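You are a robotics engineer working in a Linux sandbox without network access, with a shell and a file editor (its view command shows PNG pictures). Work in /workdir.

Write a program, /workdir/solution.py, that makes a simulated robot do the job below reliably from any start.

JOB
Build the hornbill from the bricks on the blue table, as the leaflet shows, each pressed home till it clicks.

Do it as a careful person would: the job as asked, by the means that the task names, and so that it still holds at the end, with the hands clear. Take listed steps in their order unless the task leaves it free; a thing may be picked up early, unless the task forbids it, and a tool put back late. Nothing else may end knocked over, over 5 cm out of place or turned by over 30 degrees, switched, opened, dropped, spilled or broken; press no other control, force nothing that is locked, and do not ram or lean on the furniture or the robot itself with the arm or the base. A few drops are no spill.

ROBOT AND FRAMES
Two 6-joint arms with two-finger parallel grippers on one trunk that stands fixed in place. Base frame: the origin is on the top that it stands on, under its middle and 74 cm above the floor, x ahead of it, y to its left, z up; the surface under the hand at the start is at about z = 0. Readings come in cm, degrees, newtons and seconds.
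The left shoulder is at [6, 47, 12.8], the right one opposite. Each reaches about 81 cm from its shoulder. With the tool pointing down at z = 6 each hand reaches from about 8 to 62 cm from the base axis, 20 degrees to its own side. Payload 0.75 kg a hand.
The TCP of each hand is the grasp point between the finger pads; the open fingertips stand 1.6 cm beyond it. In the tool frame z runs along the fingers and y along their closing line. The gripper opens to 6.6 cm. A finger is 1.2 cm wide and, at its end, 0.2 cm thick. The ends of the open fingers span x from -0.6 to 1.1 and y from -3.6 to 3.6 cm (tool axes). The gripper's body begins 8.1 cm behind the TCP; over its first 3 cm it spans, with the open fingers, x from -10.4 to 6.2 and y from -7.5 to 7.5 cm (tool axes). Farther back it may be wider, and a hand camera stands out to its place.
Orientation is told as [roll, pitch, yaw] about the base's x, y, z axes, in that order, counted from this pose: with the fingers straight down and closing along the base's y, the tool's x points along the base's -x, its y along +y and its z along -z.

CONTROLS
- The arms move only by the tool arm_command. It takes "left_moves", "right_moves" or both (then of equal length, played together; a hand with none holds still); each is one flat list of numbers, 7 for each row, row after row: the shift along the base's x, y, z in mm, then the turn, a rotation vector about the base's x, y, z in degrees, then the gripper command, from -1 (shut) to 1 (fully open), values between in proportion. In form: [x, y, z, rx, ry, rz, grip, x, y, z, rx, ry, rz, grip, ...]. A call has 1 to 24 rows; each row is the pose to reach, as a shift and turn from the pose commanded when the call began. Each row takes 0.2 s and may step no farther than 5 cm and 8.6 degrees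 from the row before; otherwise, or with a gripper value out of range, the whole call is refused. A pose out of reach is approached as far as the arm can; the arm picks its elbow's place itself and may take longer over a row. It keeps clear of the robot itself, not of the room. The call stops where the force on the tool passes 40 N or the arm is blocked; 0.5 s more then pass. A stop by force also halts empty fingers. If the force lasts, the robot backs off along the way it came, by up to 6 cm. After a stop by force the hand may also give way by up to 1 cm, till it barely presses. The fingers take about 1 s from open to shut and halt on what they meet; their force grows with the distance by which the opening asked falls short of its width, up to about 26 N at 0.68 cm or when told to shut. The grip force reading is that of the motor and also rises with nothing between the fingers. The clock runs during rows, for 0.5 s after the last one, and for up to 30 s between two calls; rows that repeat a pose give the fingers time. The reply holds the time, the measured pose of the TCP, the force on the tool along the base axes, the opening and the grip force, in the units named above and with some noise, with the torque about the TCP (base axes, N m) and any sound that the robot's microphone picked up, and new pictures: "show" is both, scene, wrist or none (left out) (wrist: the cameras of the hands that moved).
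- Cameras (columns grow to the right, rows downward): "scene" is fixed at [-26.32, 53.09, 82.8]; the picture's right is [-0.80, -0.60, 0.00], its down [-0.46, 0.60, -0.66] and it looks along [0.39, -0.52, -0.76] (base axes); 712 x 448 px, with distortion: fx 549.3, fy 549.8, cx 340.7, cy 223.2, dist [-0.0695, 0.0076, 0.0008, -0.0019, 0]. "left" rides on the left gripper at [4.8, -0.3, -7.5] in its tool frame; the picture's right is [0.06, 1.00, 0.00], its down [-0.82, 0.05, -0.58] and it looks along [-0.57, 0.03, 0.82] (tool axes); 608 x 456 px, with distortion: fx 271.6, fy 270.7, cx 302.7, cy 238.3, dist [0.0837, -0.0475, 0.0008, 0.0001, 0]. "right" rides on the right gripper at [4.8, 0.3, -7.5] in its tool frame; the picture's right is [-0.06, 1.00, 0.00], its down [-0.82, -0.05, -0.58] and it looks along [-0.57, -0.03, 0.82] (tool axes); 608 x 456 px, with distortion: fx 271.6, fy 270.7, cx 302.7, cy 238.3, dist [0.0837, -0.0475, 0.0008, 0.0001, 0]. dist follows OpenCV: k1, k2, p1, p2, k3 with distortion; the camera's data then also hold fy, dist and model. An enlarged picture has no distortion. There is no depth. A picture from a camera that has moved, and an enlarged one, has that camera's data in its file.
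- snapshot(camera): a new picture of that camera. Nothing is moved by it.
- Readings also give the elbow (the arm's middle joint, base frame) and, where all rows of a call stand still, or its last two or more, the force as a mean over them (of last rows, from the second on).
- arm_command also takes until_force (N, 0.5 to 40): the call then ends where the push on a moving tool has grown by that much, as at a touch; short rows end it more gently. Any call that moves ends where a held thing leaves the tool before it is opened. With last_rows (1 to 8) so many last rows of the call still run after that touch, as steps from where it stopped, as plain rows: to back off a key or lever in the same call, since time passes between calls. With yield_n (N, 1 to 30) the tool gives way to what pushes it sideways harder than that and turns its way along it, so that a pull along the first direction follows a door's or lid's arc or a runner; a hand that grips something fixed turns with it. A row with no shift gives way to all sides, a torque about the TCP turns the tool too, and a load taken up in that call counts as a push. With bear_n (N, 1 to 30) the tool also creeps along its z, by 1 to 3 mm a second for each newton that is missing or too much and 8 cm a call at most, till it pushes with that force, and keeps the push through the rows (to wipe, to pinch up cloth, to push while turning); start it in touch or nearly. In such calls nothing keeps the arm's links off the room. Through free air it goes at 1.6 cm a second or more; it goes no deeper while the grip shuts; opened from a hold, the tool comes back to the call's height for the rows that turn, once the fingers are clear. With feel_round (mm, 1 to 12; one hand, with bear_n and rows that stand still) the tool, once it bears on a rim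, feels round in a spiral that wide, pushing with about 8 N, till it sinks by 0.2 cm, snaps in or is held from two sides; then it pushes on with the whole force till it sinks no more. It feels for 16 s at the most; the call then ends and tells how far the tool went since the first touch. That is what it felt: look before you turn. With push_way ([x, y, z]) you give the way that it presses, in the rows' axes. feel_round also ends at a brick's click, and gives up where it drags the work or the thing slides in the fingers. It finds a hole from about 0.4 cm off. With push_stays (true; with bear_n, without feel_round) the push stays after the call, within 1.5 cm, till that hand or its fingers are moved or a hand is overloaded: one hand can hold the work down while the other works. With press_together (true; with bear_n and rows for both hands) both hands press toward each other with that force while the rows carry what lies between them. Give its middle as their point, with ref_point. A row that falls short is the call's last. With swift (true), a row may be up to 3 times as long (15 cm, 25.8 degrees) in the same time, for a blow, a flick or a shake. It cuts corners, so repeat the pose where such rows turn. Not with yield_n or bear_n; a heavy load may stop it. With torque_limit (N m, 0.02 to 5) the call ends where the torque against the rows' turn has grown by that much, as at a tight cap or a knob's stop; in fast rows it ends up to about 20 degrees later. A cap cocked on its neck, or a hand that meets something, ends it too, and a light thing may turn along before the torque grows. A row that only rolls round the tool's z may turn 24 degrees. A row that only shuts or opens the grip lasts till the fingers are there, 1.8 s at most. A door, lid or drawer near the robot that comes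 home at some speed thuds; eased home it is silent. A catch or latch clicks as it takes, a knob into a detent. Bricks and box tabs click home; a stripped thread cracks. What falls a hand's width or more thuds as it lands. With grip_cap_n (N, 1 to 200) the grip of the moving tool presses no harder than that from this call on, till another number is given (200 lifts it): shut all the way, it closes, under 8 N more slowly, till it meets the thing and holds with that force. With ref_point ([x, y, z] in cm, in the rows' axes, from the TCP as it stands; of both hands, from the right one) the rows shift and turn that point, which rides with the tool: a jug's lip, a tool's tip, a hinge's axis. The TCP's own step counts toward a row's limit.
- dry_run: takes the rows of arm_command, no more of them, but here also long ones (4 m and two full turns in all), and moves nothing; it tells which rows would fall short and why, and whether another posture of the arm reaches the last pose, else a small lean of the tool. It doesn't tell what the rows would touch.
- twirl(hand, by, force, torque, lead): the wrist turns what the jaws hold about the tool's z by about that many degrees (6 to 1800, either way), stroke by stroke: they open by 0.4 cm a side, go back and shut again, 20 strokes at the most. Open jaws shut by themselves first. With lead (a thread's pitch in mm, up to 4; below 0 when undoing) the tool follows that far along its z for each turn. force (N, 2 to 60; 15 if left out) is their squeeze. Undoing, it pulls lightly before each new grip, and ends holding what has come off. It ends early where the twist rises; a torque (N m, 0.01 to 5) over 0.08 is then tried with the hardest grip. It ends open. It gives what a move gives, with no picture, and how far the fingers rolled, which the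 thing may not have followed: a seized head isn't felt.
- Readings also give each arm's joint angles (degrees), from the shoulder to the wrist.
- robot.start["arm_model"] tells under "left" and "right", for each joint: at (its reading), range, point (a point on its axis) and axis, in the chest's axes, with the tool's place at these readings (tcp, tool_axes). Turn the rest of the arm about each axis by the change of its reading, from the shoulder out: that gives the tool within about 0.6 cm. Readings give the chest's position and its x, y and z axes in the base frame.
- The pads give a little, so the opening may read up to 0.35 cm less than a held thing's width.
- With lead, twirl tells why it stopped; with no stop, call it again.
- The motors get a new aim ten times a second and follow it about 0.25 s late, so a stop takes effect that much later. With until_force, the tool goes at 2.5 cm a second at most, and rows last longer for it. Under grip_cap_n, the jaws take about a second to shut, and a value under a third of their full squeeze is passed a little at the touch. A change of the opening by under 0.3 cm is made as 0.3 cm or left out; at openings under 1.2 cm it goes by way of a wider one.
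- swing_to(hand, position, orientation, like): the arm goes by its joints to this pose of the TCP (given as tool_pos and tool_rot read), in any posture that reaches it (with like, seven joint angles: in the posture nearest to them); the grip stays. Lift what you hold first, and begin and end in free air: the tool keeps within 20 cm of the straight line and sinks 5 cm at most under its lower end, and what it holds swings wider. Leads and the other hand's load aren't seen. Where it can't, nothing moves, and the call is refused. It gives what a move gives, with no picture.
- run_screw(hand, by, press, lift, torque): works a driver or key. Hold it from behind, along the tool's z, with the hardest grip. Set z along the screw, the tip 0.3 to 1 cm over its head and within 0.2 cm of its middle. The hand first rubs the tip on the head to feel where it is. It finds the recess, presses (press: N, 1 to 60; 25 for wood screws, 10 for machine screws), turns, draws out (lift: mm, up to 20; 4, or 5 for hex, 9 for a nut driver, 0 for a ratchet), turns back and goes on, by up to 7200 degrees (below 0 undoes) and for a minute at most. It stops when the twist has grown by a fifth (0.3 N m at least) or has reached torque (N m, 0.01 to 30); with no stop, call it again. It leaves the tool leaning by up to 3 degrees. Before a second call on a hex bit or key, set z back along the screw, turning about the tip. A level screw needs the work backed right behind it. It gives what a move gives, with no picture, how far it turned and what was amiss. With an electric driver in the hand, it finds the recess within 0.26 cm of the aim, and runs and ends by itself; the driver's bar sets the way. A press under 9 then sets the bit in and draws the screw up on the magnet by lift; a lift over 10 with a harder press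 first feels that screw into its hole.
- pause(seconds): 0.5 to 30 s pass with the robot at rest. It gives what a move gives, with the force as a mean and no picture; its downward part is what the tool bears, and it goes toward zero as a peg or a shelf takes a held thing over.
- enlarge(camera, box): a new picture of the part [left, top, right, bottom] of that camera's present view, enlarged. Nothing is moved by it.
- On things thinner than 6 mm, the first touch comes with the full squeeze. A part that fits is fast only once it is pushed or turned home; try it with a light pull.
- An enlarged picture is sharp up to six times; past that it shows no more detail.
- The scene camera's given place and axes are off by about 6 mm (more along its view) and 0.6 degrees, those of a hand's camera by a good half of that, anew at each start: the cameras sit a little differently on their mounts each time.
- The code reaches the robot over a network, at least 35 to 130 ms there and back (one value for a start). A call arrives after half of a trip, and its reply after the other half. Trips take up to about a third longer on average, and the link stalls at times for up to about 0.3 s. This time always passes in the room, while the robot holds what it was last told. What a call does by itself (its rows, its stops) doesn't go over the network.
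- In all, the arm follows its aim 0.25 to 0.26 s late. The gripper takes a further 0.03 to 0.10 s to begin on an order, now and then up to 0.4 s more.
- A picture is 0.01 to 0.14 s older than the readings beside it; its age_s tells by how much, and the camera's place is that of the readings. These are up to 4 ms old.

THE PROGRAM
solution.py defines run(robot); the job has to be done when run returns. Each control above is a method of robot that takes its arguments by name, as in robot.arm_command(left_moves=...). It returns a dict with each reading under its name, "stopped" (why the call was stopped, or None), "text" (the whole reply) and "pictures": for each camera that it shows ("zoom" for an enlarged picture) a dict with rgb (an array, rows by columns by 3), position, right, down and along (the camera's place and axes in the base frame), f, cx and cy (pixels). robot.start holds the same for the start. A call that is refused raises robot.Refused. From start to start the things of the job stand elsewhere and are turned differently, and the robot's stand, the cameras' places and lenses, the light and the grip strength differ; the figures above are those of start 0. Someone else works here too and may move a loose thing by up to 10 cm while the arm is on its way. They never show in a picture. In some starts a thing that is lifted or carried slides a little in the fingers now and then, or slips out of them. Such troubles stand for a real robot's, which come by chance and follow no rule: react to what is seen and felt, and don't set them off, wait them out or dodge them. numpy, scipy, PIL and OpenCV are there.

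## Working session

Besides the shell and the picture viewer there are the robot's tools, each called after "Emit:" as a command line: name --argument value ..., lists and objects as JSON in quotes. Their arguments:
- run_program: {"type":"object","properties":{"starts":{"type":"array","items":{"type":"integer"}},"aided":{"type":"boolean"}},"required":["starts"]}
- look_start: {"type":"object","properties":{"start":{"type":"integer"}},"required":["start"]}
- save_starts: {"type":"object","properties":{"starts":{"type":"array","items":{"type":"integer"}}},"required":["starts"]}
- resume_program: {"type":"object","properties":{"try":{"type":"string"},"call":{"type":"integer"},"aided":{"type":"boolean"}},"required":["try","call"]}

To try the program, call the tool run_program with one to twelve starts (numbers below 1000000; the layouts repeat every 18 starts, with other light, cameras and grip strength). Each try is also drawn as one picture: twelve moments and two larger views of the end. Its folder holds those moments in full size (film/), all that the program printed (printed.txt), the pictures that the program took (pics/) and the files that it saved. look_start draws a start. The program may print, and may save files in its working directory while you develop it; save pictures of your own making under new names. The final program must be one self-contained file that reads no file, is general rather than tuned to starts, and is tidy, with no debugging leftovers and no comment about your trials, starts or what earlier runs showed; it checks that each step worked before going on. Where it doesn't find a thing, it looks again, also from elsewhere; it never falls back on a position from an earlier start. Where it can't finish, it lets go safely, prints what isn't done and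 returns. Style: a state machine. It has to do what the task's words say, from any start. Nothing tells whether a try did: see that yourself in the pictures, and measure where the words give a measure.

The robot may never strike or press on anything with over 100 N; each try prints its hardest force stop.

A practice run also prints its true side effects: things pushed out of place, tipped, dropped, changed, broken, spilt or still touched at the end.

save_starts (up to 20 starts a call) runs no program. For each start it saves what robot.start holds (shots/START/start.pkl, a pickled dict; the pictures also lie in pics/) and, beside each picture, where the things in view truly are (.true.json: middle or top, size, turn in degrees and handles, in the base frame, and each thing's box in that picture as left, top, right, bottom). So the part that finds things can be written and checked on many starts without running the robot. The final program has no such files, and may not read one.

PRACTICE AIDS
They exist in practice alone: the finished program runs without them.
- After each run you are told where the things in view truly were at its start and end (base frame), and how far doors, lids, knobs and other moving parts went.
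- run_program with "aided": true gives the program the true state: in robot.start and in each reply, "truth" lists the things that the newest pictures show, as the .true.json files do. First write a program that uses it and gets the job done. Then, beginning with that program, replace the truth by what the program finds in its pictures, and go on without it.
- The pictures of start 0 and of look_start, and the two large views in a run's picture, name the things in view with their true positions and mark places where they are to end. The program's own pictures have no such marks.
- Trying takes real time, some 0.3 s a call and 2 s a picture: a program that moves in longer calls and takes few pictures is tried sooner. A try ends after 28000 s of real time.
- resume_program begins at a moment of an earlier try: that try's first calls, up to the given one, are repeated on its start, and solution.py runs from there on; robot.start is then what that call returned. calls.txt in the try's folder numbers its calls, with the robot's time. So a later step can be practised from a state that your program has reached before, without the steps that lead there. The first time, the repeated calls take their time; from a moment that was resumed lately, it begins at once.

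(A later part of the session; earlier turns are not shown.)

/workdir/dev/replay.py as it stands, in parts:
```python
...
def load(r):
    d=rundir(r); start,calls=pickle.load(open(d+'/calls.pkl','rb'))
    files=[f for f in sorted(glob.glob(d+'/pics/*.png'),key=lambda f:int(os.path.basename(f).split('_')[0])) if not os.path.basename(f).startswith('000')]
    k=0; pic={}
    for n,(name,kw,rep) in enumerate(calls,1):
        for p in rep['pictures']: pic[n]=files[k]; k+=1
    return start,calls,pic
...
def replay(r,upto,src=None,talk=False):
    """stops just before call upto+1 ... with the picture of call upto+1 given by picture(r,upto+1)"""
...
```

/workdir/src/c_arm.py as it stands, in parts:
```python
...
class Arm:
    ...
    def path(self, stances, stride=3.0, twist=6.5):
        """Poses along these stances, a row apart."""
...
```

Emit:
run_program --starts '[1,2,3,5,6,8,10,11]'

```text
start 1: the program ran to its end; ended at 418 s after 542 calls; force stops 0; side effects: none; picture: runs/022_start1/film.png
truly, at the start (base frame, cm): green base plate middle [13.9, 6.8, 0.5], turned 102.0 degrees; brown two-by-four brick middle [22.2, 23.3, 1.2], turned -127.0 degrees; white two-by-two sloped brick middle [11.4, -31.8, 1.2], turned -163.0 degrees; white two-by-three brick middle [9.4, 18.9, 1.2], turned 134.0 degrees; black two-by-two sloped brick middle [33.9, -1.9, 1.2], turned -149.0 degrees; black two-by-two brick middle [16.8, -26.3, 1.2], turned 176.0 degrees; black two-by-two brick middle [18.1, -12.5, 1.2], turned -133.0 degrees; yellow two-by-three sloped brick middle [14.1, 31.4, 1.2], turned -25.0 degrees; red two-by-two sloped brick middle [6.7, -11.5, 1.2], turned 49.0 degrees
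truly, at the end (base frame, cm): green base plate middle [13.7, 8.6, 0.5], turned 101.0 degrees; brown two-by-four brick middle [13.7, 8.6, 1.8], turned 101.0 degrees; white two-by-two sloped brick middle [14.6, 3.9, 1.8], turned -79.0 degrees; white two-by-three brick middle [13.6, 9.4, 3.7], turned -79.0 degrees; black two-by-two sloped brick middle [14.3, 5.5, 3.7], turned -79.0 degrees; black two-by-two brick middle [16.8, -26.3, 1.2], turned 176.0 degrees; black two-by-two sloped brick middle [11.7, -20.7, 1.2], turned 11.0 degrees; black two-by-two brick middle [13.4, 10.2, 5.7], turned 100.0 degrees; yellow two-by-three sloped brick middle [14.1, 31.4, 1.2], turned -25.0 degrees; red two-by-two sloped brick middle [6.7, -11.5, 1.2], turned 49.0 degrees
Not done: the black 2x2 slope took too many tries. Still to go on: black 2x2 slope, black 2x2 brick, yellow 2x3 slope, red 2x2 slope
real 378 cpu 26 strokes 24 halts 24

start 2: the program ran to its end; ended at 462 s after 364 calls; force stops 0; side effects: none; picture: runs/022_start2/film.png
truly, at the start (base frame, cm): green base plate middle [16.0, 3.5, 0.5], turned -17.0 degrees; brown two-by-four brick middle [36.9, -30.4, 1.2], turned 65.0 degrees; white two-by-two sloped brick middle [28.5, 4.2, 1.2], turned 105.0 degrees; white two-by-three brick middle [4.4, -11.1, 1.2], turned 144.0 degrees; black two-by-two sloped brick middle [27.3, 18.8, 1.2], turned 77.0 degrees; black two-by-two brick middle [33.1, 13.9, 1.2], turned -66.0 degrees; black two-by-two sloped brick middle [27.4, -4.6, 1.2], turned 38.0 degrees; black two-by-two brick middle [34.5, -10.5, 1.2], turned -108.0 degrees; yellow two-by-three sloped brick middle [18.7, -21.2, 1.2], turned 89.0 degrees; red two-by-two sloped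 brick middle [9.3, 19.7, 1.2], turned 140.0 degrees; leaflet middle [53.6, -14.6, 13.3], turned -91.0 degrees
truly, at the end (base frame, cm): green base plate middle [14.6, 3.7, 0.5], turned -17.0 degrees; white two-by-two sloped brick middle [19.2, 2.3, 1.8], turned -17.0 degrees; black two-by-two sloped brick middle [16.1, 3.2, 5.7], turned -17.0 degrees; black two-by-two brick middle [14.6, 3.7, 7.6], turned 73.0 degrees; black two-by-two sloped brick middle [17.6, 2.8, 3.7], turned -17.0 degrees; yellow two-by-three sloped brick middle [10.7, 4.9, 7.6], turned 163.0 degrees; red two-by-two sloped brick middle [13.0, 4.2, 9.5], turned -17.0 degrees
The hornbill is built.
real 501 cpu 40 strokes 46 halts 0

start 3: the program ran to its end; ended at 584 s after 508 calls; force stops 0; side effects: none; picture: runs/022_start3/film.png
truly, at the start (base frame, cm): green base plate middle [19.3, 4.5, 0.5], turned 37.0 degrees; brown two-by-four brick middle [14.0, -22.7, 1.2], turned -155.0 degrees; white two-by-two sloped brick middle [8.4, -6.8, 1.2], turned -141.0 degrees; white two-by-three brick middle [24.7, -7.7, 1.2], turned 99.0 degrees; black two-by-two sloped brick middle [4.9, 34.1, 1.2], turned 54.0 degrees; black two-by-two brick middle [7.1, 9.4, 1.2], turned 59.0 degrees; black two-by-two sloped brick middle [34.1, 16.4, 1.2], turned -147.0 degrees; black two-by-two brick middle [3.5, -27.0, 1.2], turned 142.0 degrees; yellow two-by-three sloped brick middle [18.6, -32.3, 1.2], turned 48.0 degrees; red two-by-two sloped brick middle [-1.8, 11.7, 1.2], turned 72.0 degrees; leaflet middle [45.8, -10.6, 13.3], turned -86.0 degrees
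truly, at the end (base frame, cm): green base plate middle [19.0, 5.5, 0.5], turned 38.0 degrees; brown two-by-four brick middle [19.0, 5.5, 1.8], turned 38.0 degrees; white two-by-two sloped brick middle [15.2, 2.6, 1.8], turned -142.0 degrees; white two-by-three brick middle [19.6, 6.0, 3.7], turned 38.0 degrees; black two-by-two sloped brick middle [4.9, 34.1, 1.2], turned 54.0 degrees; black two-by-two brick middle [20.2, 6.5, 5.7], turned 38.0 degrees; black two-by-two sloped brick middle [16.4, 3.5, 3.7], turned -142.0 degrees; black two-by-two brick middle [3.5, -27.0, 1.2], turned 142.0 degrees; yellow two-by-three sloped brick middle [18.6, -32.3, 1.2], turned 48.0 degrees; red two-by-two sloped brick middle [-1.8, 11.7, 1.2], turned 72.0 degrees
Not done: the black 2x2 slope can't be reached. Still to go on: black 2x2 slope, black 2x2 brick, yellow 2x3 slope, red 2x2 slope
real 571 cpu 59 strokes 30 halts 0

start 5: the program ran to its end; ended at 467 s after 614 calls; force stops 0; side effects: none; picture: runs/022_start5/film.png
truly, at the start (base frame, cm): green base plate middle [21.8, 6.4, 0.5], turned -114.0 degrees; brown two-by-four brick middle [14.9, -12.9, 1.2], turned 94.0 degrees; white two-by-two sloped brick middle [22.7, 27.1, 1.2], turned -150.0 degrees; white two-by-three brick middle [22.9, -12.0, 1.2], turned 101.0 degrees; black two-by-two sloped brick middle [19.2, 36.3, 1.2], turned -96.0 degrees; black two-by-two brick middle [9.9, 19.3, 1.2], turned 33.0 degrees; black two-by-two sloped brick middle [34.1, 22.0, 1.2], turned -171.0 degrees; black two-by-two brick middle [-0.7, -10.0, 1.2], turned -118.0 degrees; yellow two-by-three sloped brick middle [33.6, -26.0, 1.2], turned -117.0 degrees; red two-by-two sloped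 brick middle [9.5, 24.9, 1.2], turned 96.0 degrees; leaflet middle [53.6, 2.6, 13.3], turned -86.0 degrees
truly, at the end (base frame, cm): green base plate middle [21.3, 7.2, 0.5], turned -115.0 degrees; white two-by-two sloped brick middle [19.3, 2.8, 1.8], turned -115.0 degrees; black two-by-two sloped brick middle [20.6, 5.7, 5.7], turned -115.0 degrees; black two-by-two brick middle [22.0, 8.6, 5.7], turned 155.0 degrees; black two-by-two sloped brick middle [20.0, 4.3, 3.7], turned -115.0 degrees; black two-by-two brick middle [15.4, -5.1, 1.2], turned -139.0 degrees; yellow two-by-three sloped brick middle [33.6, -26.0, 1.2], turned -117.0 degrees; red two-by-two sloped brick middle [9.5, 24.9, 1.2], turned 96.0 degrees
Not done: the black 2x2 brick took too many tries. Still to go on: black 2x2 brick, yellow 2x3 slope, red 2x2 slope
real 463 cpu 29 strokes 30 halts 16

start 6: the program ran to its end; ended at 503 s after 419 calls; force stops 0; side effects: none; picture: runs/022_start6/film.png
truly, at the start (base frame, cm): green base plate middle [29.8, -4.7, 0.5], turned -10.0 degrees; brown two-by-four brick middle [22.2, -36.5, 1.2], turned 127.0 degrees; white two-by-two sloped brick middle [34.4, -16.2, 1.2], turned 95.0 degrees; white two-by-three brick middle [26.3, -21.0, 1.2], turned -166.0 degrees; black two-by-two sloped brick middle [27.8, 26.4, 1.2], turned 126.0 degrees; black two-by-two brick middle [24.4, 7.9, 1.2], turned -43.0 degrees; black two-by-two sloped brick middle [15.6, -6.8, 1.2], turned 20.0 degrees; black two-by-two brick middle [17.9, 2.3, 1.2], turned 107.0 degrees; yellow two-by-three sloped brick middle [13.7, -26.9, 1.2], turned -11.0 degrees; red two-by-two sloped brick middle [8.6, -10.8, 1.2], turned -117.0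 degrees; leaflet middle [53.6, -11.5, 13.3], turned -99.0 degrees
truly, at the end (base frame, cm): green base plate middle [29.0, -6.2, 0.5], turned -6.0 degrees; brown two-by-four brick middle [29.0, -6.2, 1.8], turned 174.0 degrees; white two-by-two sloped brick middle [33.8, -6.7, 1.8], turned -6.0 degrees; white two-by-three brick middle [28.2, -6.1, 3.7], turned -6.0 degrees; black two-by-two sloped brick middle [30.6, -6.3, 5.7], turned -6.0 degrees; black two-by-two brick middle [29.0, -6.1, 7.6], turned -96.0 degrees; black two-by-two sloped brick middle [32.2, -6.5, 3.7], turned -6.0 degrees; black two-by-two brick middle [27.4, -5.9, 5.7], turned -96.0 degrees; yellow two-by-three sloped brick middle [25.1, -5.6, 7.6], turned 174.0 degrees; red two-by-two sloped brick middle [27.5, -5.9, 9.5], turned -6.0 degrees
The hornbill is built.
real 553 cpu 41 strokes 51 halts 0

start 8: the program ran to its end; ended at 575 s after 452 calls; force stops 0; side effects: none; picture: runs/022_start8/film.png
truly, at the start (base frame, cm): green base plate middle [26.1, 9.5, 0.5], turned -88.0 degrees; brown two-by-four brick middle [24.6, -31.7, 1.2], turned -32.0 degrees; white two-by-two sloped brick middle [21.9, 26.1, 1.2], turned -47.0 degrees; white two-by-three brick middle [12.4, -0.4, 1.2], turned -135.0 degrees; black two-by-two sloped brick middle [21.0, -9.9, 1.2], turned 126.0 degrees; black two-by-two brick middle [33.2, 19.6, 1.2], turned 144.0 degrees; black two-by-two sloped brick middle [35.2, 31.8, 1.2], turned -102.0 degrees; black two-by-two brick middle [36.7, -32.9, 1.2], turned 104.0 degrees; yellow two-by-three sloped brick middle [26.4, -23.0, 1.2], turned -98.0 degrees; red two-by-two sloped brick middle [14.2, 14.3, 1.2], turned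 3.0 degrees; leaflet middle [58.9, 2.0, 13.3], turned -78.0 degrees
truly, at the end (base frame, cm): green base plate middle [25.5, 11.6, 0.5], turned -90.0 degrees; brown two-by-four brick middle [25.5, 11.6, 1.8], turned 89.0 degrees; white two-by-two sloped brick middle [25.4, 6.8, 1.8], turned -90.0 degrees; white two-by-three brick middle [25.5, 12.4, 3.7], turned -91.0 degrees; black two-by-two brick middle [25.5, 13.2, 5.7], turned 179.0 degrees; black two-by-two sloped brick middle [25.4, 8.4, 3.7], turned -91.0 degrees; black two-by-two brick middle [25.5, 11.6, 7.6], turned -1.0 degrees; yellow two-by-three sloped brick middle [25.5, 15.6, 7.6], turned 89.0 degrees; red two-by-two sloped brick middle [25.5, 13.2, 9.5], turned -91.0 degrees
The hornbill is built.
real 571 cpu 41 strokes 46 halts 0

start 10: the program ran to its end; ended at 144 s after 296 calls; force stops 0; side effects: none; picture: runs/022_start10/film.png
truly, at the start (base frame, cm): green base plate middle [19.1, -8.2, 0.5], turned 20.0 degrees; brown two-by-four brick middle [19.5, -29.4, 1.2], turned 45.0 degrees; white two-by-two sloped brick middle [29.1, 2.8, 1.2], turned -97.0 degrees; white two-by-three brick middle [38.6, 0.1, 1.2], turned -76.0 degrees; black two-by-two sloped brick middle [32.3, 24.2, 1.2], turned 45.0 degrees; black two-by-two brick middle [24.4, 43.4, 1.2], turned -76.0 degrees; black two-by-two sloped brick middle [29.7, 9.1, 1.2], turned 31.0 degrees; black two-by-two brick middle [21.6, 15.0, 1.2], turned -44.0 degrees; yellow two-by-three sloped brick middle [16.6, 1.7, 1.2], turned -174.0 degrees; red two-by-two sloped brick middle [24.5, 27.6, 1.2], turned -41.0 degrees; leaflet middle [58.0, 10.0, 13.3], turned -85.0 degrees
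truly, at the end (base frame, cm): green base plate middle [19.0, -8.2, 0.5], turned 20.0 degrees; brown two-by-four brick middle [19.0, -8.2, 1.8], turned 20.0 degrees; white two-by-two sloped brick middle [30.4, 1.3, 1.2], turned -37.0 degrees; white two-by-three brick middle [38.6, 0.1, 1.2], turned -76.0 degrees; black two-by-two sloped brick middle [32.3, 24.2, 1.2], turned 45.0 degrees; black two-by-two brick middle [24.4, 43.4, 1.2], turned -76.0 degrees; black two-by-two sloped brick middle [29.7, 9.1, 1.2], turned 31.0 degrees; black two-by-two brick middle [21.6, 15.0, 1.2], turned -44.0 degrees; yellow two-by-three sloped brick middle [16.6, 1.7, 1.2], turned -174.0 degrees; red two-by-two sloped brick middle [24.5, 27.6, 1.2], turned -41.0 degrees
Not done: the white 2x2 slope took too many tries. Still to go on: white 2x2 slope, white 2x3 brick, black 2x2 slope, black 2x2 brick, black 2x2 slope, black 2x2 brick, yellow 2x3 slope, red 2x2 slope
real 148 cpu 14 strokes 4 halts 18

start 11: the program ran to its end; ended at 701 s after 571 calls; force stops 0; side effects: none; picture: runs/022_start11/film.png
truly, at the start (base frame, cm): green base plate middle [27.4, 9.2, 0.5], turned 6.0 degrees; brown two-by-four brick middle [18.4, -21.5, 1.2], turned -105.0 degrees; white two-by-two sloped brick middle [30.6, 22.3, 1.2], turned 41.0 degrees; white two-by-three brick middle [45.7, -25.6, 1.2], turned -27.0 degrees; black two-by-two sloped brick middle [30.3, 45.2, 1.2], turned -80.0 degrees; black two-by-two brick middle [5.6, 12.9, 1.2], turned -15.0 degrees; black two-by-two sloped brick middle [30.4, -0.8, 1.2], turned -6.0 degrees; black two-by-two brick middle [18.5, -13.5, 1.2], turned -151.0 degrees; yellow two-by-three sloped brick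 middle [33.8, -19.4, 1.2], turned -56.0 degrees; red two-by-two sloped brick middle [17.2, 31.3, 1.2], turned -45.0 degrees; leaflet middle [53.9, 0.4, 13.3], turned -86.0 degrees
truly, at the end (base frame, cm): green base plate middle [26.9, 11.3, 0.5], turned 5.0 degrees; brown two-by-four brick middle [26.9, 11.3, 1.8], turned -175.0 degrees; white two-by-two sloped brick middle [22.1, 10.8, 1.8], turned -175.0 degrees; white two-by-three brick middle [27.7, 11.3, 3.7], turned -175.0 degrees; black two-by-two sloped brick middle [23.7, 11.0, 3.7], turned -174.0 degrees; black two-by-two brick middle [28.5, 11.4, 5.7], turned -175.0 degrees; black two-by-two sloped brick middle [25.3, 11.1, 5.7], turned -174.0 degrees; black two-by-two brick middle [26.9, 11.3, 7.6], turned 5.0 degrees; yellow two-by-three sloped brick middle [30.9, 11.6, 7.6], turned 5.0 degrees; red two-by-two sloped brick middle [28.5, 11.4, 9.5], turned -175.0 degrees
The hornbill is built.
real 728 cpu 46 strokes 67 halts 0
```

```bash
cd /workdir && for s in 1 2 3 5 6 8 10 11; do echo "== $s"; python dev/sum.py 22 $s | cut -c1-330; done
```

```text
== 1
[0] step 1: prep SURV@7 <bro2x4b/L 0.80> vm app gr fit... pr click25. H0.85/-0.22
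[59] step 2: <whi2x2s/R 7.74> app gr PUT@82 <whi2x2s/L 0.96> app gr fit... pr click15. H0.83/0.62
[124] step 3: <whi2x3b/L 2.10> app gr fit... pr click29. H0.87/0.18
[158] step 4: <bla2x2s/L 1.08> app gr fit....... pr click20. H0.85/-0.31
[198] step 5: <bla2x2b/R 4.80> app gr PUT@215 <bla2x2b/L 0.93> app gr fit... pr click15. H0.89/-0.29
[258] step 6: <bla2x2s/R 2.18> vm HALT@271(there is no clear way) REC@271 vm HALT@283(there is no clear way) REC@283 vm HALT@295(there is no clear way) REC@295 vm HALT@307(there is no clear way) REC@307 vm HALT@319(there is no clear way) REC@319 vm HALT@331(there is no clear way) REC@331 vm HALT@343(there is no clear way) REC@34
== 2
[0] step 1: prep SURV@7 <bro2x4b/R 0.50> vm app gr fit... pr click35. H0.84/-0.21
[59] step 2: <whi2x2s/R 1.32> app gr fit..... pr click15. H0.82/0.19
[91] step 3: <whi2x3b/R 0.83> app gr fit... pr click25. H0.82/0.31
[122] step 4: <bla2x2s/R 0.58> app gr fit... pr click15. H0.75/-0.37
[150] step 5: <bla2x2b/R 0.50> app gr fit... pr click15. H0.79/-0.06
[179] step 6: <bla2x2s/L 1.06> vm app gr fit......... pr click20. H0.82/-1.28
[228] step 7: <bla2x2b/L 0.50> app gr app SURV@243 app gr fit.... pr click20. H0.81/-0.52
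[285] step 8: <yel2x3s/R 0.99> vm app gr fit... pr click10. H0.79/-0.27
[319] step 9: <red2x2s/L 0.80> vm app gr fit.... pr click25. H0.81/-0.44
[361] step 10:
== 3
[0] step 1: prep SURV@6 <bro2x4b/R 0.84> vm app gr fit... pr click25. H0.83/-0.22
[179] step 2: <whi2x2s/R 5.70> app gr PUT@193 app gr fit.... pr click15. H0.88/0.36
[231] step 3: <whi2x3b/R 0.77> app gr fit..... pr click32. H0.84/0.23
[267] step 4: <bla2x2s/L 0.82> vm app gr fit.... pr click20. H0.84/-0.26
[305] step 5: <bla2x2b/L 0.63> app gr fit... pr. fit. PUT@338 app gr fit.... pr. H0.90/3.00 NOCLICK TAMP@376 click20 H0.92/-0.34
[386] step 6: <bla2x2b/R 0.80> app SURV@394 <bla2x2s/L 9.68> app SURV@481
== 5
[0] step 1: prep SURV@6 <bro2x4b/R 1.08> vm app gr fit..... pr click29. H0.87/-0.19
[65] step 2: <whi2x2s/L 0.80> vm app gr fit... pr click29. H0.84/0.02
[104] step 3: <whi2x3b/R 1.40> vm app gr fit..... pr click25. H0.89/0.26
[145] step 4: <bla2x2s/L 0.80> vm app gr fit... pr click25. H0.89/-0.75
[183] step 5: <bla2x2b/L 0.98> app gr fit..... pr click15. H0.92/-0.08
[215] step 6: <bla2x2s/L 2.20> app gr PUT@233 app gr fit... pr click25. H0.92/-0.63
[271] step 7: <bla2x2b/R 5.48> app vm gr fit HALT@316(there is no clear way) REC@316 fit HALT@335(there is no clear way) REC@335 fit HALT@354(there is no clear way) REC@354 fit HALT@373(there is no clear way) REC@373 fit HALT@392(there is no clear way) REC@392 fit HALT@411(there is no clear way) REC@411 fit HALT@430(there is no 
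== 6
[0] step 1: prep SURV@6 <bro2x4b/R 0.50> vm app gr fit. PUT@48 app gr fit........ pr click25. H0.88/-0.26
[98] step 2: <whi2x2s/R 0.54> app gr fit.... pr click25. H0.89/0.25
[129] step 3: <whi2x3b/R 0.50> app gr fit.... pr click29. H0.86/0.28
[162] step 4: <bla2x2s/R 0.56> app gr fit..... pr click20. H0.87/-0.54
[195] step 5: <bla2x2b/R 0.50> app gr fit... pr click20. H0.91/0.10
[224] step 6: <bla2x2s/L 4.80> app gr PUT@242 <bla2x2s/R 0.80> app gr fit... pr click15. H0.91/-0.36
[284] step 7: <bla2x2b/R 1.12> app gr PUT@305 app gr fit... pr click15. H0.92/-0.48
[343] step 8: <yel2x3s/R 0.50> app gr fit... pr. H0.84/0.29
[373] step 9: <red2x2s/R 1.49> app gr fit........ pr click25. H0.82/-0.26
[416] step 10:
== 8
[0] step 1: prep SURV@6 <bro2x4b/R 4.50> app gr PUT@50 <bro2x4b/L 1.39> vm app gr fit... pr click38. H0.88/-0.34
[102] step 2: <whi2x2s/L 0.50> app gr fit..... pr click15. H0.88/0.26
[133] step 3: <whi2x3b/L 0.71> app gr fit..... pr click25. H0.91/0.03
[169] step 4: <bla2x2s/L 0.50> app gr fit... pr click15. H0.85/-0.27
[197] step 5: <bla2x2b/L 0.50> app gr fit.... pr click25. H0.91/-0.37
[229] step 6: <bla2x2s/R 4.80> app gr PUT@246 <bla2x2s/L 0.80> app gr fit..... pr click29. H0.91/-0.47
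[295] step 7: <bla2x2b/R 4.80> app gr PUT@311 <bla2x2b/L 0.80> app gr fit... pr click20. H0.88/-0.54
[352] step 8: <yel2x3s/R 4.80> app gr PUT@369 <yel2x3s/L 0.81> app gr fit... pr click15. H0.84/0.16
[411] step 9: <red2x2s/L 0.50> app gr fit...... pr click29. H0.83/-0.17
[449] step 10:
== 10
[0] step 1: prep SURV@7 <bro2x4b/R 0.50> vm app gr fit... pr click29. H0.82/-0.44
[63] step 2: <whi2x2s/L 1.42> vm HALT@94(there is no clear way) REC@94 vm HALT@124(there is no clear way) REC@124 vm HALT@154(there is no clear way) REC@154 vm HALT@184(there is no clear way) REC@184 vm HALT@214(there is no clear way) REC@214 vm app gr fit HALT@249(there is no clear way) REC@249 fit HALT@252(there is no clear wa
== 11
[0] step 1: prep SURV@6 <bro2x4b/R 4.50> app gr app gr PUT@54 <bro2x4b/L 0.90> vm app gr fit... pr click29. H0.90/-0.38
[100] step 2: <whi2x2s/L 0.50> app gr fit... pr click15. H0.90/0.24
[129] step 3: <whi2x3b/L 0.50> app SURV@135 <whi2x3b/R 6.46> app gr PUT@154 <whi2x3b/L 0.80> app gr fit...... pr click20. H0.90/0.01
[204] step 4: <bla2x2s/L 0.50> app gr fit... pr click32. H0.92/-0.34
[237] step 5: <bla2x2b/L 0.50> app gr fit... pr. fit. pr. fit. pr. fit. pr. fit. pr. fit. pr. fit. pr. fit. pr. fit. pr. fit. pr. fit. pr. fit. pr. fit.. pr. fit. pr. H0.92/2.79 NOCLICK TAMP@351 click20 H0.84/-0.16
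[361] step 6: <bla2x2s/L 0.53> app gr fit.... pr click25. H0.94/-0.25
[393] step 7: <bla2x2b/R 4.80> app <bla2x2b/RT 4.11> gr PUT@412 <bla2x2b/L 0.93> app <bla2x2b/LT 0.98> gr PUT@440 <bla2x2b/L 0.50> app gr fit... pr click20. H0.88/-0.72
[479] step 8: <yel2x3s/R 4.80> app gr PUT@498 <yel2x3s/L 1.01> app gr fit... pr click15. H0.87/-0.15
[539] step 9: <red2x2s/L 0.50> app gr fit... pr click20. H0.92/-0.41
[568] step 10:
```

```bash
cd /workdir && cat > dev/x/dry.py <<'E'
import sys,re; sys.path.insert(0,'/workdir/dev')
from replay import load
st,calls,pic=load(sys.argv[1])
for n in range(int(sys.argv[2]),int(sys.argv[3])+1):
    name,kw,rep=calls[n-1]
    if name=='dry_run': print(n,len(list(kw.values())[0])//7,rep['text'][:int(sys.argv[4]) if len(sys.argv)>4 else 330].replace('\n',' | '))
    else: print(n,name,[ (k,rep[k]) for k in rep if k.endswith('joint angles')])
E
awk '$1>=255 && $1<=272' runs/022_start1/log.txt | cut -c1-170; python dev/x/dry.py 22/1 257 271 | cut -c1-420
```

```text
 255   hold 0.84 [-0.01 -0.00 0.01 0.03 -0.17 0.05] [-0.03 0.00 0.68]
 255   sight 0.86 [0.02 0.10 0.02 -0.26 -0.08 -0.45]
 255   MISS [-0.38 -0.14 -0.43] [0.16 0.21 -0.41] F [-0.90 -1.80 3.90] lag [0.43 1.14 -0.21]
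 255 state release left 4
 257 state inspect left 4
 258   sight 0.85 [-0.07 -0.01 -0.03 0.09 0.20 -0.14]
 258   HOME 0.89 [0.02 -0.11 -0.29] [0.05 -0.31 -0.28] True
 258 state choose left 5
 262 plan black 2x2 slope right 2.18 [76.02 26.01 0.75 -65.76 0.00 0.00]   
 262 state view_model right 5
 271 HALT there is no clear way
 271 state recover right 5
257 arm_command [('left_joint angles', [77.4, 8.6, 0.0, 104.4, 0.7, 68.4, -2.4]), ('right_joint angles', [-36.2, -25.6, 0.0, 99.8, -1.8, 106.3, 3.5])]
258 enlarge []
259 20 every row is in reach
260 arm_command [('left_joint angles', [-5.7, -19.2, 0.0, 107.1, 1.7, 92.1, -0.5]), ('right_joint angles', [-36.2, -25.6, 0.0, 99.8, -1.9, 106.3, 3.5])]
261 arm_command [('left_joint angles', [-40.9, -27.1, 0.0, 102.0, 2.0, 104.9, 0.2]), ('right_joint angles', [-36.3, -25.6, 0.0, 99.8, -1.9, 106.3, 3.5])]
262 8 every row is in reach
263 19 right hand would fall short: row 16, 17, 18, 19 (row 16: joint 5 at its end (1 is at the shoulder); short by 6.5 cm and 2.0 degrees; no clear posture reaches the last pose from here)
264 19 right hand would fall short: row 16, 17, 18, 19 (row 16: joint 5 at its end (1 is at the shoulder); short by 6.5 cm and 2.0 degrees; no clear posture reaches the last pose from here)
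265 19 right hand would fall short: row 16, 17, 18, 19 (row 16: joint 5 at its end (1 is at the shoulder); short by 6.5 cm and 2.0 degrees; no clear posture reaches the last pose from here)
266 16 right hand would fall short: row 15, 16 (row 15: the arm is stretched; short by 2.5 cm and 0.0 degrees; no clear posture reaches the last pose from here)
267 16 right hand would fall short: row 15, 16 (row 15: the arm is stretched; short by 2.5 cm and 0.0 degrees; no clear posture reaches the last pose from here)
268 16 right hand would fall short: row 15, 16 (row 15: the arm is stretched; short by 2.5 cm and 0.0 degrees; no clear posture reaches the last pose from here)
269 16 right hand would fall short: row 15, 16 (row 15: the arm is stretched; short by 2.7 cm and 0.0 degrees; no clear posture reaches the last pose from here)
270 19 right hand would fall short: row 17, 18, 19 (row 17: joint 5 at its end (1 is at the shoulder); short by 1.8 cm and 0.0 degrees; no clear posture reaches the last pose from here)
271 19 right hand would fall short: row 18, 19 (row 18: the arm is stretched; short by 2.6 cm and 0.0 degrees; no clear posture reaches the last pose from here)
```

```bash
cd /workdir && awk '$1>=271 && $1<=317' runs/022_start5/log.txt | grep -v "sight\|learn\|off" | cut -c1-170; python dev/x/dry.py 22/5 296 303 | cut -c1-420;  awk '$1>=63 && $1<=95' runs/022_start10/log.txt | cut -c1-170; python dev/x/dry.py 22/10 62 70 | cut -c1-420;
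```

```text
 271   HOME 0.92 [0.20 0.02 -0.63] [-0.24 -0.00 0.05] True
 271 state choose left 6
 275 plan black 2x2 brick right 5.48 [100.48 37.22 0.75 142.59 13.37 -6.79]   
 275 state approach right 6
 280 seen right black 2x2 brick [0.00 0.00 0.00] 0.86 [-0.30 -11.24 -0.42] 58.90 2.07
 280 state choose right 6
 281 plan black 2x2 brick right 3.47 [100.14 36.61 0.75 138.78 0.00 0.00]   
 281 state view_model right 6
 285    >> ['right hand out of reach, approached as far as the arm can: row 1 (row 1: the arm is stretched; short by 0.4 cm and 0.0 degrees)']
 286 seen right green base plate [0.00 0.00 0.00] 0.78 [21.66 7.05 0.42] 64.66 1.86
 286 state choose right 6
 287 plan black 2x2 brick right 3.37 [100.14 36.61 0.75 138.78 0.00 0.00]   
 287 state grasp right 6
 296   gap 3.04
 298   hold 0.91 [-0.01 0.00 0.03 -0.16 -0.06 0.29] [-0.11 0.00 0.70]
 298 state deliver right 6
 298 state fit_on right 6
 316 HALT there is no clear way
 316 state recover right 6
 317 state choose right 6
 317 state deliver right 6
 317 state fit_on right 6
296 arm_command [('left_joint angles', [-40.6, -27.0, 0.0, 100.1, 1.9, 106.1, 0.0]), ('right_joint angles', [98.8, 13.9, 0.0, 113.0, 4.5, 54.6, -143.1])]
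297 arm_command [('left_joint angles', [-40.6, -27.0, 0.0, 100.1, 1.9, 106.1, 0.0]), ('right_joint angles', [98.8, 8.8, 0.0, 109.4, 3.2, 63.7, -140.9])]
298 enlarge []
299 16 right hand would fall short: row 16 (row 16: the arm is stretched; short by 1.4 cm and 0.0 degrees; no clear posture reaches the last pose from here; it does with the tool turned by [28.0, 10.0, -2.0] degrees about the base axes)
300 16 right hand would fall short: row 16 (row 16: the arm is stretched; short by 1.4 cm and 0.0 degrees; no clear posture reaches the last pose from here; it does with the tool turned by [28.0, 10.0, -2.0] degrees about the base axes)
301 17 right hand would fall short: row 16, 17 (row 16: the arm is stretched; short by 0.8 cm and 0.0 degrees; no clear posture reaches the last pose from here; it does with the tool turned by [28.0, 10.0, -2.0] degrees about the base axes)
302 19 right hand would fall short: row 19 (row 19: the arm is stretched; short by 1.6 cm and 0.0 degrees; no clear posture reaches the last pose from here; it does with the tool turned by [28.0, 10.0, -2.0] degrees about the base axes)
303 18 right hand would fall short: row 17, 18 (row 17: the arm is stretched; short by 0.9 cm and 0.0 degrees; no clear posture reaches the last pose from here; it does with the tool turned by [28.0, 10.0, -2.0] degrees about the base axes)
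  63   sight 0.84 [-0.01 0.02 0.00 0.51 0.12 0.14]
  63   HOME 0.82 [0.21 -0.04 -0.44] [0.22 -0.25 0.14] True
  63 state choose right 1
  67 plan white 2x2 slope left 1.42 [-62.51 50.08 0.75 -34.54 0.00 0.00]   
  67 state view_model left 1
  94 HALT there is no clear way
  94 state recover left 1
62 arm_command [('left_joint angles', [-40.9, -26.5, 0.0, 101.2, 0.6, 105.7, -1.3]), ('right_joint angles', [70.3, 17.0, 0.0, 100.0, 0.6, 64.9, 54.8])]
63 enlarge []
64 16 every row is in reach
65 arm_command [('left_joint angles', [-40.9, -26.5, 0.0, 101.2, 0.6, 105.8, -1.3]), ('right_joint angles', [-5.6, -15.5, 0.0, 106.5, 2.7, 90.4, 16.0])]
66 arm_command [('left_joint angles', [-40.9, -26.5, 0.0, 101.2, 0.6, 105.8, -1.3]), ('right_joint angles', [-41.7, -25.6, 0.0, 100.6, 3.2, 106.5, -1.7])]
67 9 every row is in reach
68 17 left hand would fall short: row 16, 17 (row 16: the arm is stretched; short by 4.2 cm and 7.0 degrees; no clear posture reaches the last pose from here; it does with the tool turned by [-15.0, -26.0, 0.0] degrees about the base axes)
69 17 left hand would fall short: row 16, 17 (row 16: the arm is stretched; short by 4.2 cm and 7.0 degrees; no clear posture reaches the last pose from here; it does with the tool turned by [-15.0, -26.0, 0.0] degrees about the base axes)
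70 17 left hand would fall short: row 16, 17 (row 16: the arm is stretched; short by 4.2 cm and 7.0 degrees; no clear posture reaches the last pose from here; it does with the tool turned by [-15.0, -26.0, 0.0] degrees about the base axes)
```

```bash
cd /workdir && awk '$1>=386' runs/022_start3/log.txt | grep -v "leaflet" | cut -c1-190 | head -70; python dev/x/dry.py 22/3 470 508 260 | grep -v "enlarge\|snapshot" | cut -c1-300 | tail -22; python - <<'E'
import json,glob
for i in range(18):
    t=json.load(open(glob.glob(f'/workdir/shots/{i}/pics/*scene*.true.json')[0]))
    t=t if isinstance(t,list) else t.get('things',t)
    if i==0: print(str(t)[:300])
    break
E
```

```text
 386   sight 0.84 [-0.04 0.20 -0.04 -0.15 0.08 0.16]
 386   HOME 0.92 [0.02 -0.06 -0.34] [-0.19 -0.07 0.19] True
 386 state choose left 5
 390 plan black 2x2 brick right 0.80 [98.94 20.08 0.75 -47.15 0.00 0.00]   
 390 state approach right 5
 394 seen right black 2x2 brick [0.00 0.00 0.00] 0.90 [2.77 -25.76 0.14] 52.30 0.54
 394 learn black 2x2 brick [-0.15 1.35 0.51] lean [1.99 2.85 0.00] -0.03
 394 state choose right 5
 394 state survey right 5
 399 seen scene white 2x3 brick [0.00 -90.00 0.00] 0.18 [-3.12 4.95 0.42] 110.39 5.28
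 400 seen scene black 2x2 brick [0.00 0.00 0.00] 0.78 [2.98 -26.28 -0.36] 51.79 0.22
 404 seen scene white 2x2 slope [0.00 0.00 0.00] 0.14 [-0.10 2.61 0.18] -87.97 5.31
 409 seen scene white 2x2 slope [0.00 0.00 0.00] 0.14 [0.06 2.86 0.38] -85.16 5.36
 412 seen right white 2x2 slope [0.00 138.78 0.00] 0.31 [13.63 54.45 -0.48] -140.16 7.16
 413 seen right white 2x2 slope [0.00 0.00 0.00] 0.14 [17.36 43.16 0.08] -90.49 4.10
 414 seen right white 2x3 brick [90.00 0.00 0.00] 0.15 [1.54 2.88 -0.51] -90.17 0.96
 419 seen scene white 2x2 slope [0.00 0.00 0.00] 0.14 [-0.11 3.07 0.70] -89.07 3.60
 427 seen scene white 2x2 slope [0.00 0.00 0.00] 0.15 [-0.14 3.16 0.81] -91.20 3.92
 429 seen left white 2x2 slope [90.00 0.00 0.00] 0.10 [24.26 40.87 -0.12] -31.56 5.45
 433 seen scene white 2x2 slope [0.00 0.00 0.00] 0.15 [0.06 2.90 0.42] -86.79 5.27
 435 seen left black 2x2 slope [-90.00 0.00 0.00] 0.32 [13.49 -46.33 -0.49] 179.12 1.59
 440 seen scene white 2x2 slope [0.00 0.00 0.00] 0.15 [0.07 2.95 0.59] -93.34 5.66
 449 seen scene white 2x2 slope [0.00 0.00 0.00] 0.14 [-0.26 3.35 1.01] -91.28 5.38
 456 seen scene white 2x3 brick [0.00 0.00 0.00] 0.10 [-1.15 2.10 0.64] 0.71 3.58
 462 seen scene white 2x3 brick [0.00 -90.00 0.00] 0.16 [-3.40 5.36 0.87] 110.01 4.65
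 464 seen right white 2x2 slope [0.00 138.78 0.00] 0.26 [-0.17 3.77 -0.44] -2.17 5.73
 469 seen scene white 2x2 slope [0.00 0.00 0.00] 0.15 [0.28 2.73 0.38] -90.98 5.15
 471 seen right black 2x2 slope [0.00 0.00 0.00] 0.87 [19.54 8.63 3.67] -141.87 3.00
 471 state choose right 5
 475 plan black 2x2 slope left 9.68 [-71.55 37.21 0.30 19.68 0.00 0.00]   
 475 state approach left 5
 481 state survey left 5
 486 seen scene white 2x2 slope [0.00 138.78 0.00] 0.20 [-0.39 3.64 0.44] -91.60 3.96
 490 seen scene white 2x2 slope [0.00 0.00 0.00] 0.15 [0.06 2.69 0.22] -85.59 5.09
 492 seen left white 2x2 slope [0.00 138.78 0.00] 0.40 [0.58 2.96 -0.26] -107.27 4.55
 493 seen left white 2x2 slope [0.00 0.00 0.00] 0.05 [23.93 40.50 0.48] 38.75 0.96
 498 seen scene white 2x3 brick [0.00 -90.00 0.00] 0.16 [-3.23 5.15 0.62] 110.37 5.15
 500 seen left black 2x2 slope [90.00 0.00 0.00] 0.63 [13.84 -45.18 -0.18] -91.00 1.62
 501 state choose left 5
472 19 every row is in reach
473 arm_command [('left_joint angles', [-42.8, -27.0, 0.0, 101.3, 2.0, 105.3, -0.6]), ('right_joint angles', [-16.7, -18.5, 0.0, 96.9, -1.9, 97.8, 0.7])]
474 arm_command [('left_joint angles', [-42.8, -27.0, 0.0, 101.3, 2.0, 105.3, -0.6]), ('right_joint angles', [-38.4, -28.9, 0.0, 102.6, -1.3, 102.5, 0.0])]
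475 8 every row is in reach
476 19 every row is in reach
477 arm_command [('left_joint angles', [39.2, -3.7, 0.0, 109.4, 2.9, 73.4, 11.1]), ('right_joint angles', [-38.5, -28.9, 0.0, 102.7, -1.3, 102.5, 0.0])]
478 arm_command [('left_joint angles', [69.9, 7.1, 0.0, 107.1, 2.8, 64.9, 16.4]), ('right_joint angles', [-38.5, -28.9, 0.0, 102.8, -1.3, 102.5, 0.0])]
482 19 every row is in reach
483 arm_command [('left_joint angles', [-11.5, -19.3, 0.0, 105.9, 1.4, 93.0, 2.7]), ('right_joint angles', [-38.5, -29.0, 0.0, 102.8, -1.3, 102.5, 0.0])]
484 arm_command [('left_joint angles', [-40.6, -26.2, 0.0, 100.2, 1.3, 105.2, -1.1]), ('right_joint angles', [-38.5, -29.0, 0.0, 102.9, -1.3, 102.5, 0.0])]
487 14 every row is in reach
488 arm_command [('left_joint angles', [41.8, -25.5, 0.0, 110.0, 3.0, 95.3, -3.2]), ('right_joint angles', [-38.6, -29.0, 0.0, 102.9, -1.3, 102.5, -0.1])]
495 11 every row is in reach
496 arm_command [('left_joint angles', [69.2, 4.5, 0.0, 79.0, 0.9, 96.8, 0.4]), ('right_joint angles', [-38.6, -29.1, 0.0, 102.9, -1.2, 102.5, -0.1])]
502 19 every row is in reach
503 arm_command [('left_joint angles', [-15.2, -20.5, 0.0, 98.1, 2.4, 100.6, -2.1]), ('right_joint angles', [-38.6, -29.1, 0.0, 103.0, -1.2, 102.5, -0.1])]
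504 arm_command [('left_joint angles', [-42.4, -27.2, 0.0, 101.2, 2.7, 104.7, -2.9]), ('right_joint angles', [-38.6, -29.1, 0.0, 103.0, -1.2, 102.5, -0.1])]
505 10 right hand would fall short: row 10 (row 10: the arm would meet the robot's body; short by 6.6 cm and 0.0 degrees; no clear posture reaches the last pose from here)
506 10 right hand would fall short: row 10 (row 10: the arm would meet the robot's body; short by 5.9 cm and 0.0 degrees; no clear posture reaches the last pose from here)
507 7 right hand would fall short: row 7 (row 7: the arm would meet the robot's body; short by 5.6 cm and 0.0 degrees; no clear posture reaches the last pose from here)
508 10 right hand would fall short: row 10 (row 10: the arm would meet the robot's body; short by 4.7 cm and 0.0 degrees; no clear posture reaches the last pose from here)
[{'name': 'green base plate', 'centre': [28.7, -2.1, 0.5], 'size': [12.8, 6.4, 1.1], 'yaw': -145.0, 'tilt': 0, 'foot_top_z': [0.0, 1.1], 'box': [251, 181, 316, 206]}, {'name': 'brown two-by-four brick', 'centre': [38.6, -30.2, 1.2], 'size': [6.4, 3.2, 2.3], 'yaw': -21.0, 'tilt': 0, 'foot_top_z': [0.
```

View /workdir/runs/022_start3/film.png

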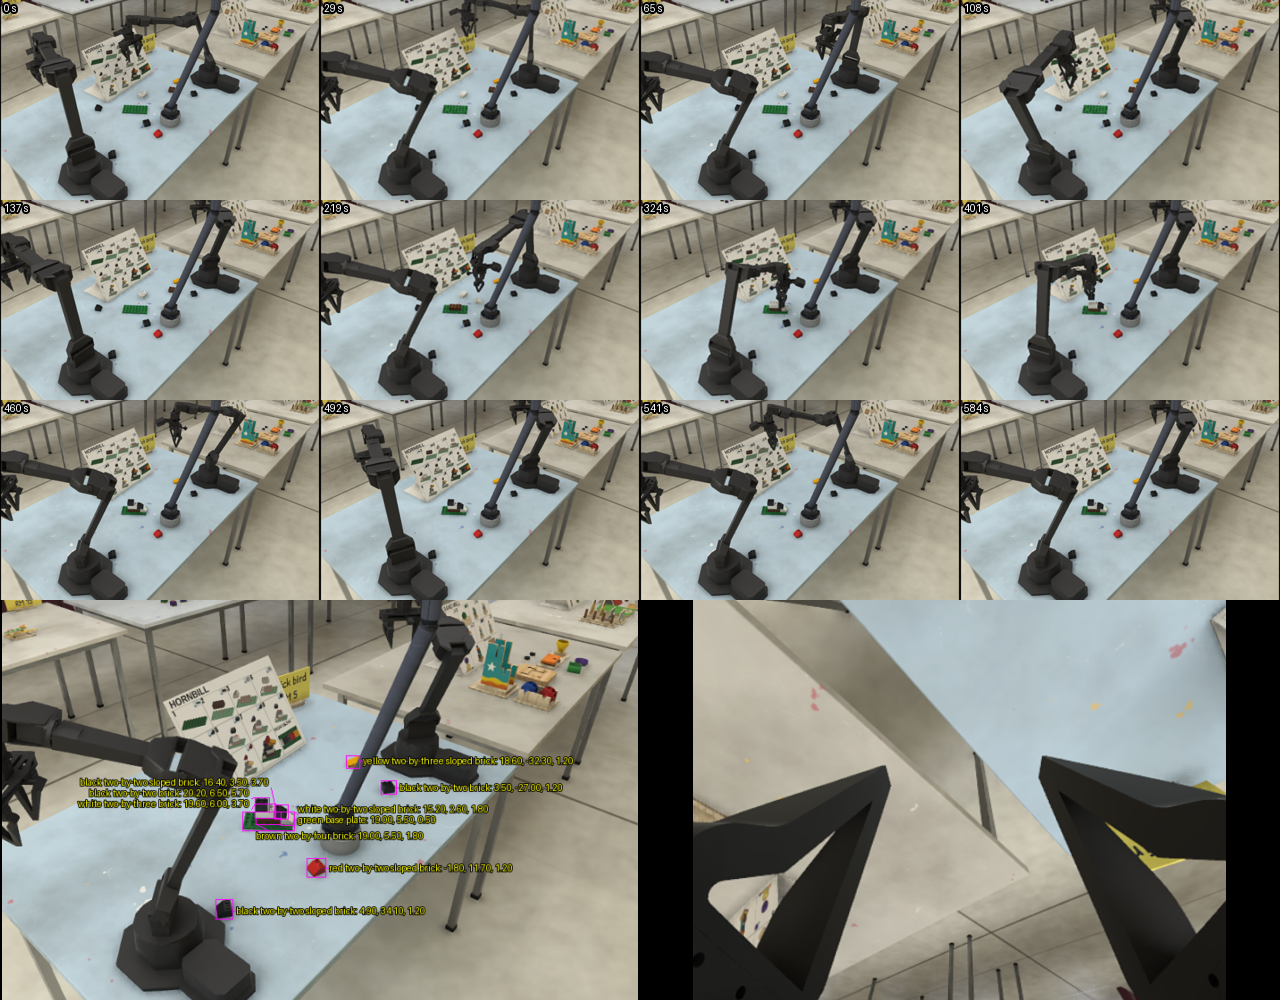

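```bash
cd /workdir && python - <<'E'
import sys; sys.path.insert(0,'dev')
from replay import load
st,calls,pic=load('22/3')
print([(n,calls[n-1][1]['camera']) for n in pic if 394<=n<=501 and calls[n-1][0]=='snapshot'])
ns=[n for n in pic if 394<=n<=501 and calls[n-1][0]=='snapshot' and calls[n-1][1]['camera']!='scene']
import os; os.system('python dev/replay.py 22/3 v/a.png 4 380 '+' '.join(map(str,ns+[398])))
E
```

```text
[(398, 'scene'), (403, 'scene'), (405, 'right'), (408, 'scene'), (411, 'right'), (418, 'scene'), (420, 'right'), (426, 'scene'), (428, 'left'), (432, 'scene'), (434, 'left'), (439, 'scene'), (441, 'left'), (448, 'scene'), (450, 'right'), (455, 'scene'), (457, 'right'), (461, 'scene'), (463, 'right'), (468, 'scene'), (470, 'right'), (480, 'left'), (485, 'scene'), (489, 'scene'), (491, 'left'), (497, 'scene'), (499, 'left')]
```

View /workdir/v/a.png

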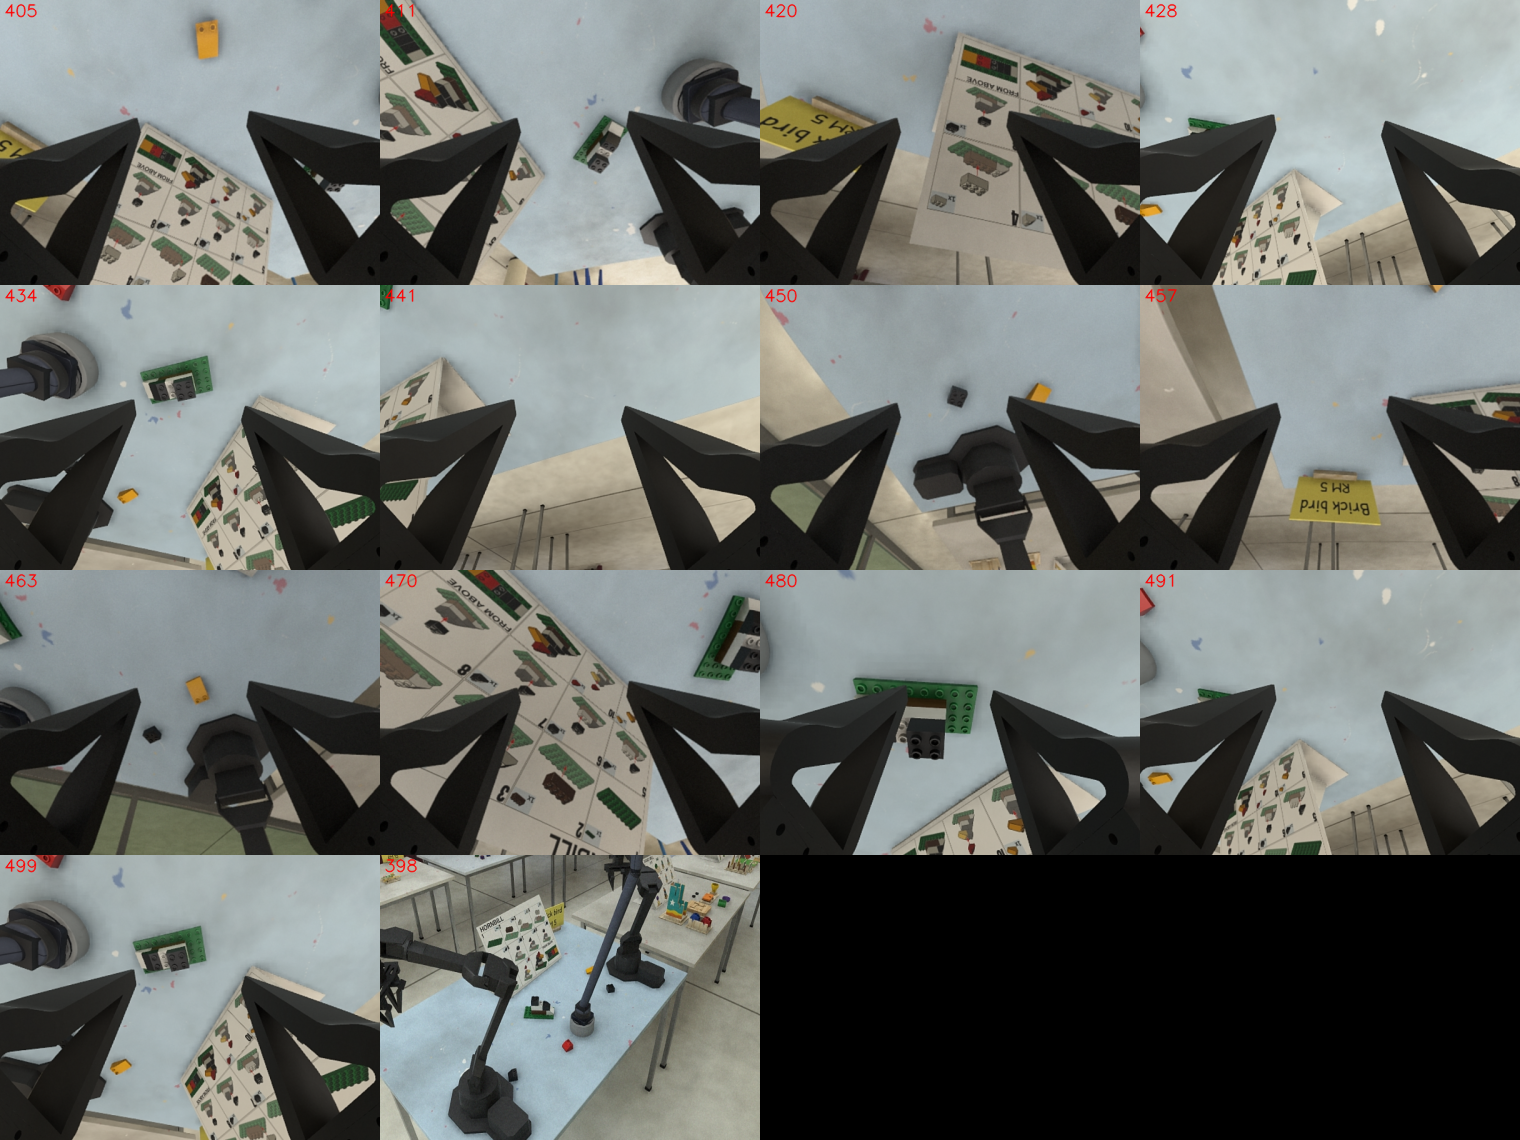

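```bash
cd /workdir && awk '$1<=140' runs/022_start3/log.txt | grep "seen\|leaflet" | awk '{ if ($0 ~ /leaflet/) print; else { for(i=1;i<=NF;i++) if ($i ~ /\]$/) {s=$(i+1); break}; if (s>0.4) print } }' | cut -c1-150; python - <<'E'
import sys; sys.path.insert(0,'dev')
from replay import load
st,calls,pic=load('22/3')
ns=[n for n in pic if n<=140 and calls[n-1][0]=='snapshot' and calls[n-1][1]['camera']=='left']
print(ns)
import os; os.system('python dev/replay.py 22/3 v/a.png 3 420 '+' '.join(map(str,ns[-5:]+[7])))
E
```

```text
   6 leaflet 3.60 [48.49 -10.84] 3.21
   8 seen scene green base plate [0.00 0.00 0.00] 0.74 [18.99 5.36 0.47] 37.04 0.55
  12 seen scene white 2x3 brick [0.00 0.00 0.00] 0.74 [24.86 -7.37 0.04] 99.29 0.78
  13 seen scene black 2x2 brick [0.00 0.00 0.00] 0.82 [7.20 9.85 -0.08] 59.12 0.54
  14 seen scene black 2x2 brick [0.00 0.00 0.00] 0.77 [3.62 -27.07 -0.38] 51.79 0.16
  16 seen scene red 2x2 slope [0.00 0.00 0.00] 0.88 [-1.69 12.00 -0.34] 72.26 0.88
  25 seen right brown 2x4 brick [0.00 0.00 0.00] 0.87 [15.32 -21.51 -0.19] 24.87 3.15
  26 seen right white 2x2 slope [0.00 0.00 0.00] 0.90 [9.76 -5.43 -0.28] -141.01 2.46
  29 seen right yellow 2x3 slope [0.00 0.00 0.00] 0.90 [19.85 -31.21 0.05] 48.06 2.12
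  40 seen right black 2x2 slope [0.00 0.00 0.00] 0.90 [34.90 18.61 1.40] -146.68 2.85
  62 seen left white 2x2 slope [0.00 0.00 0.00] 0.98 [64.06 12.52 -0.01] 91.22 0.15
 115 seen left white 2x2 slope [0.00 0.00 0.00] 0.49 [34.62 7.94 -0.11] 93.10 0.64
[54, 61, 67, 113, 120, 129, 137]
```

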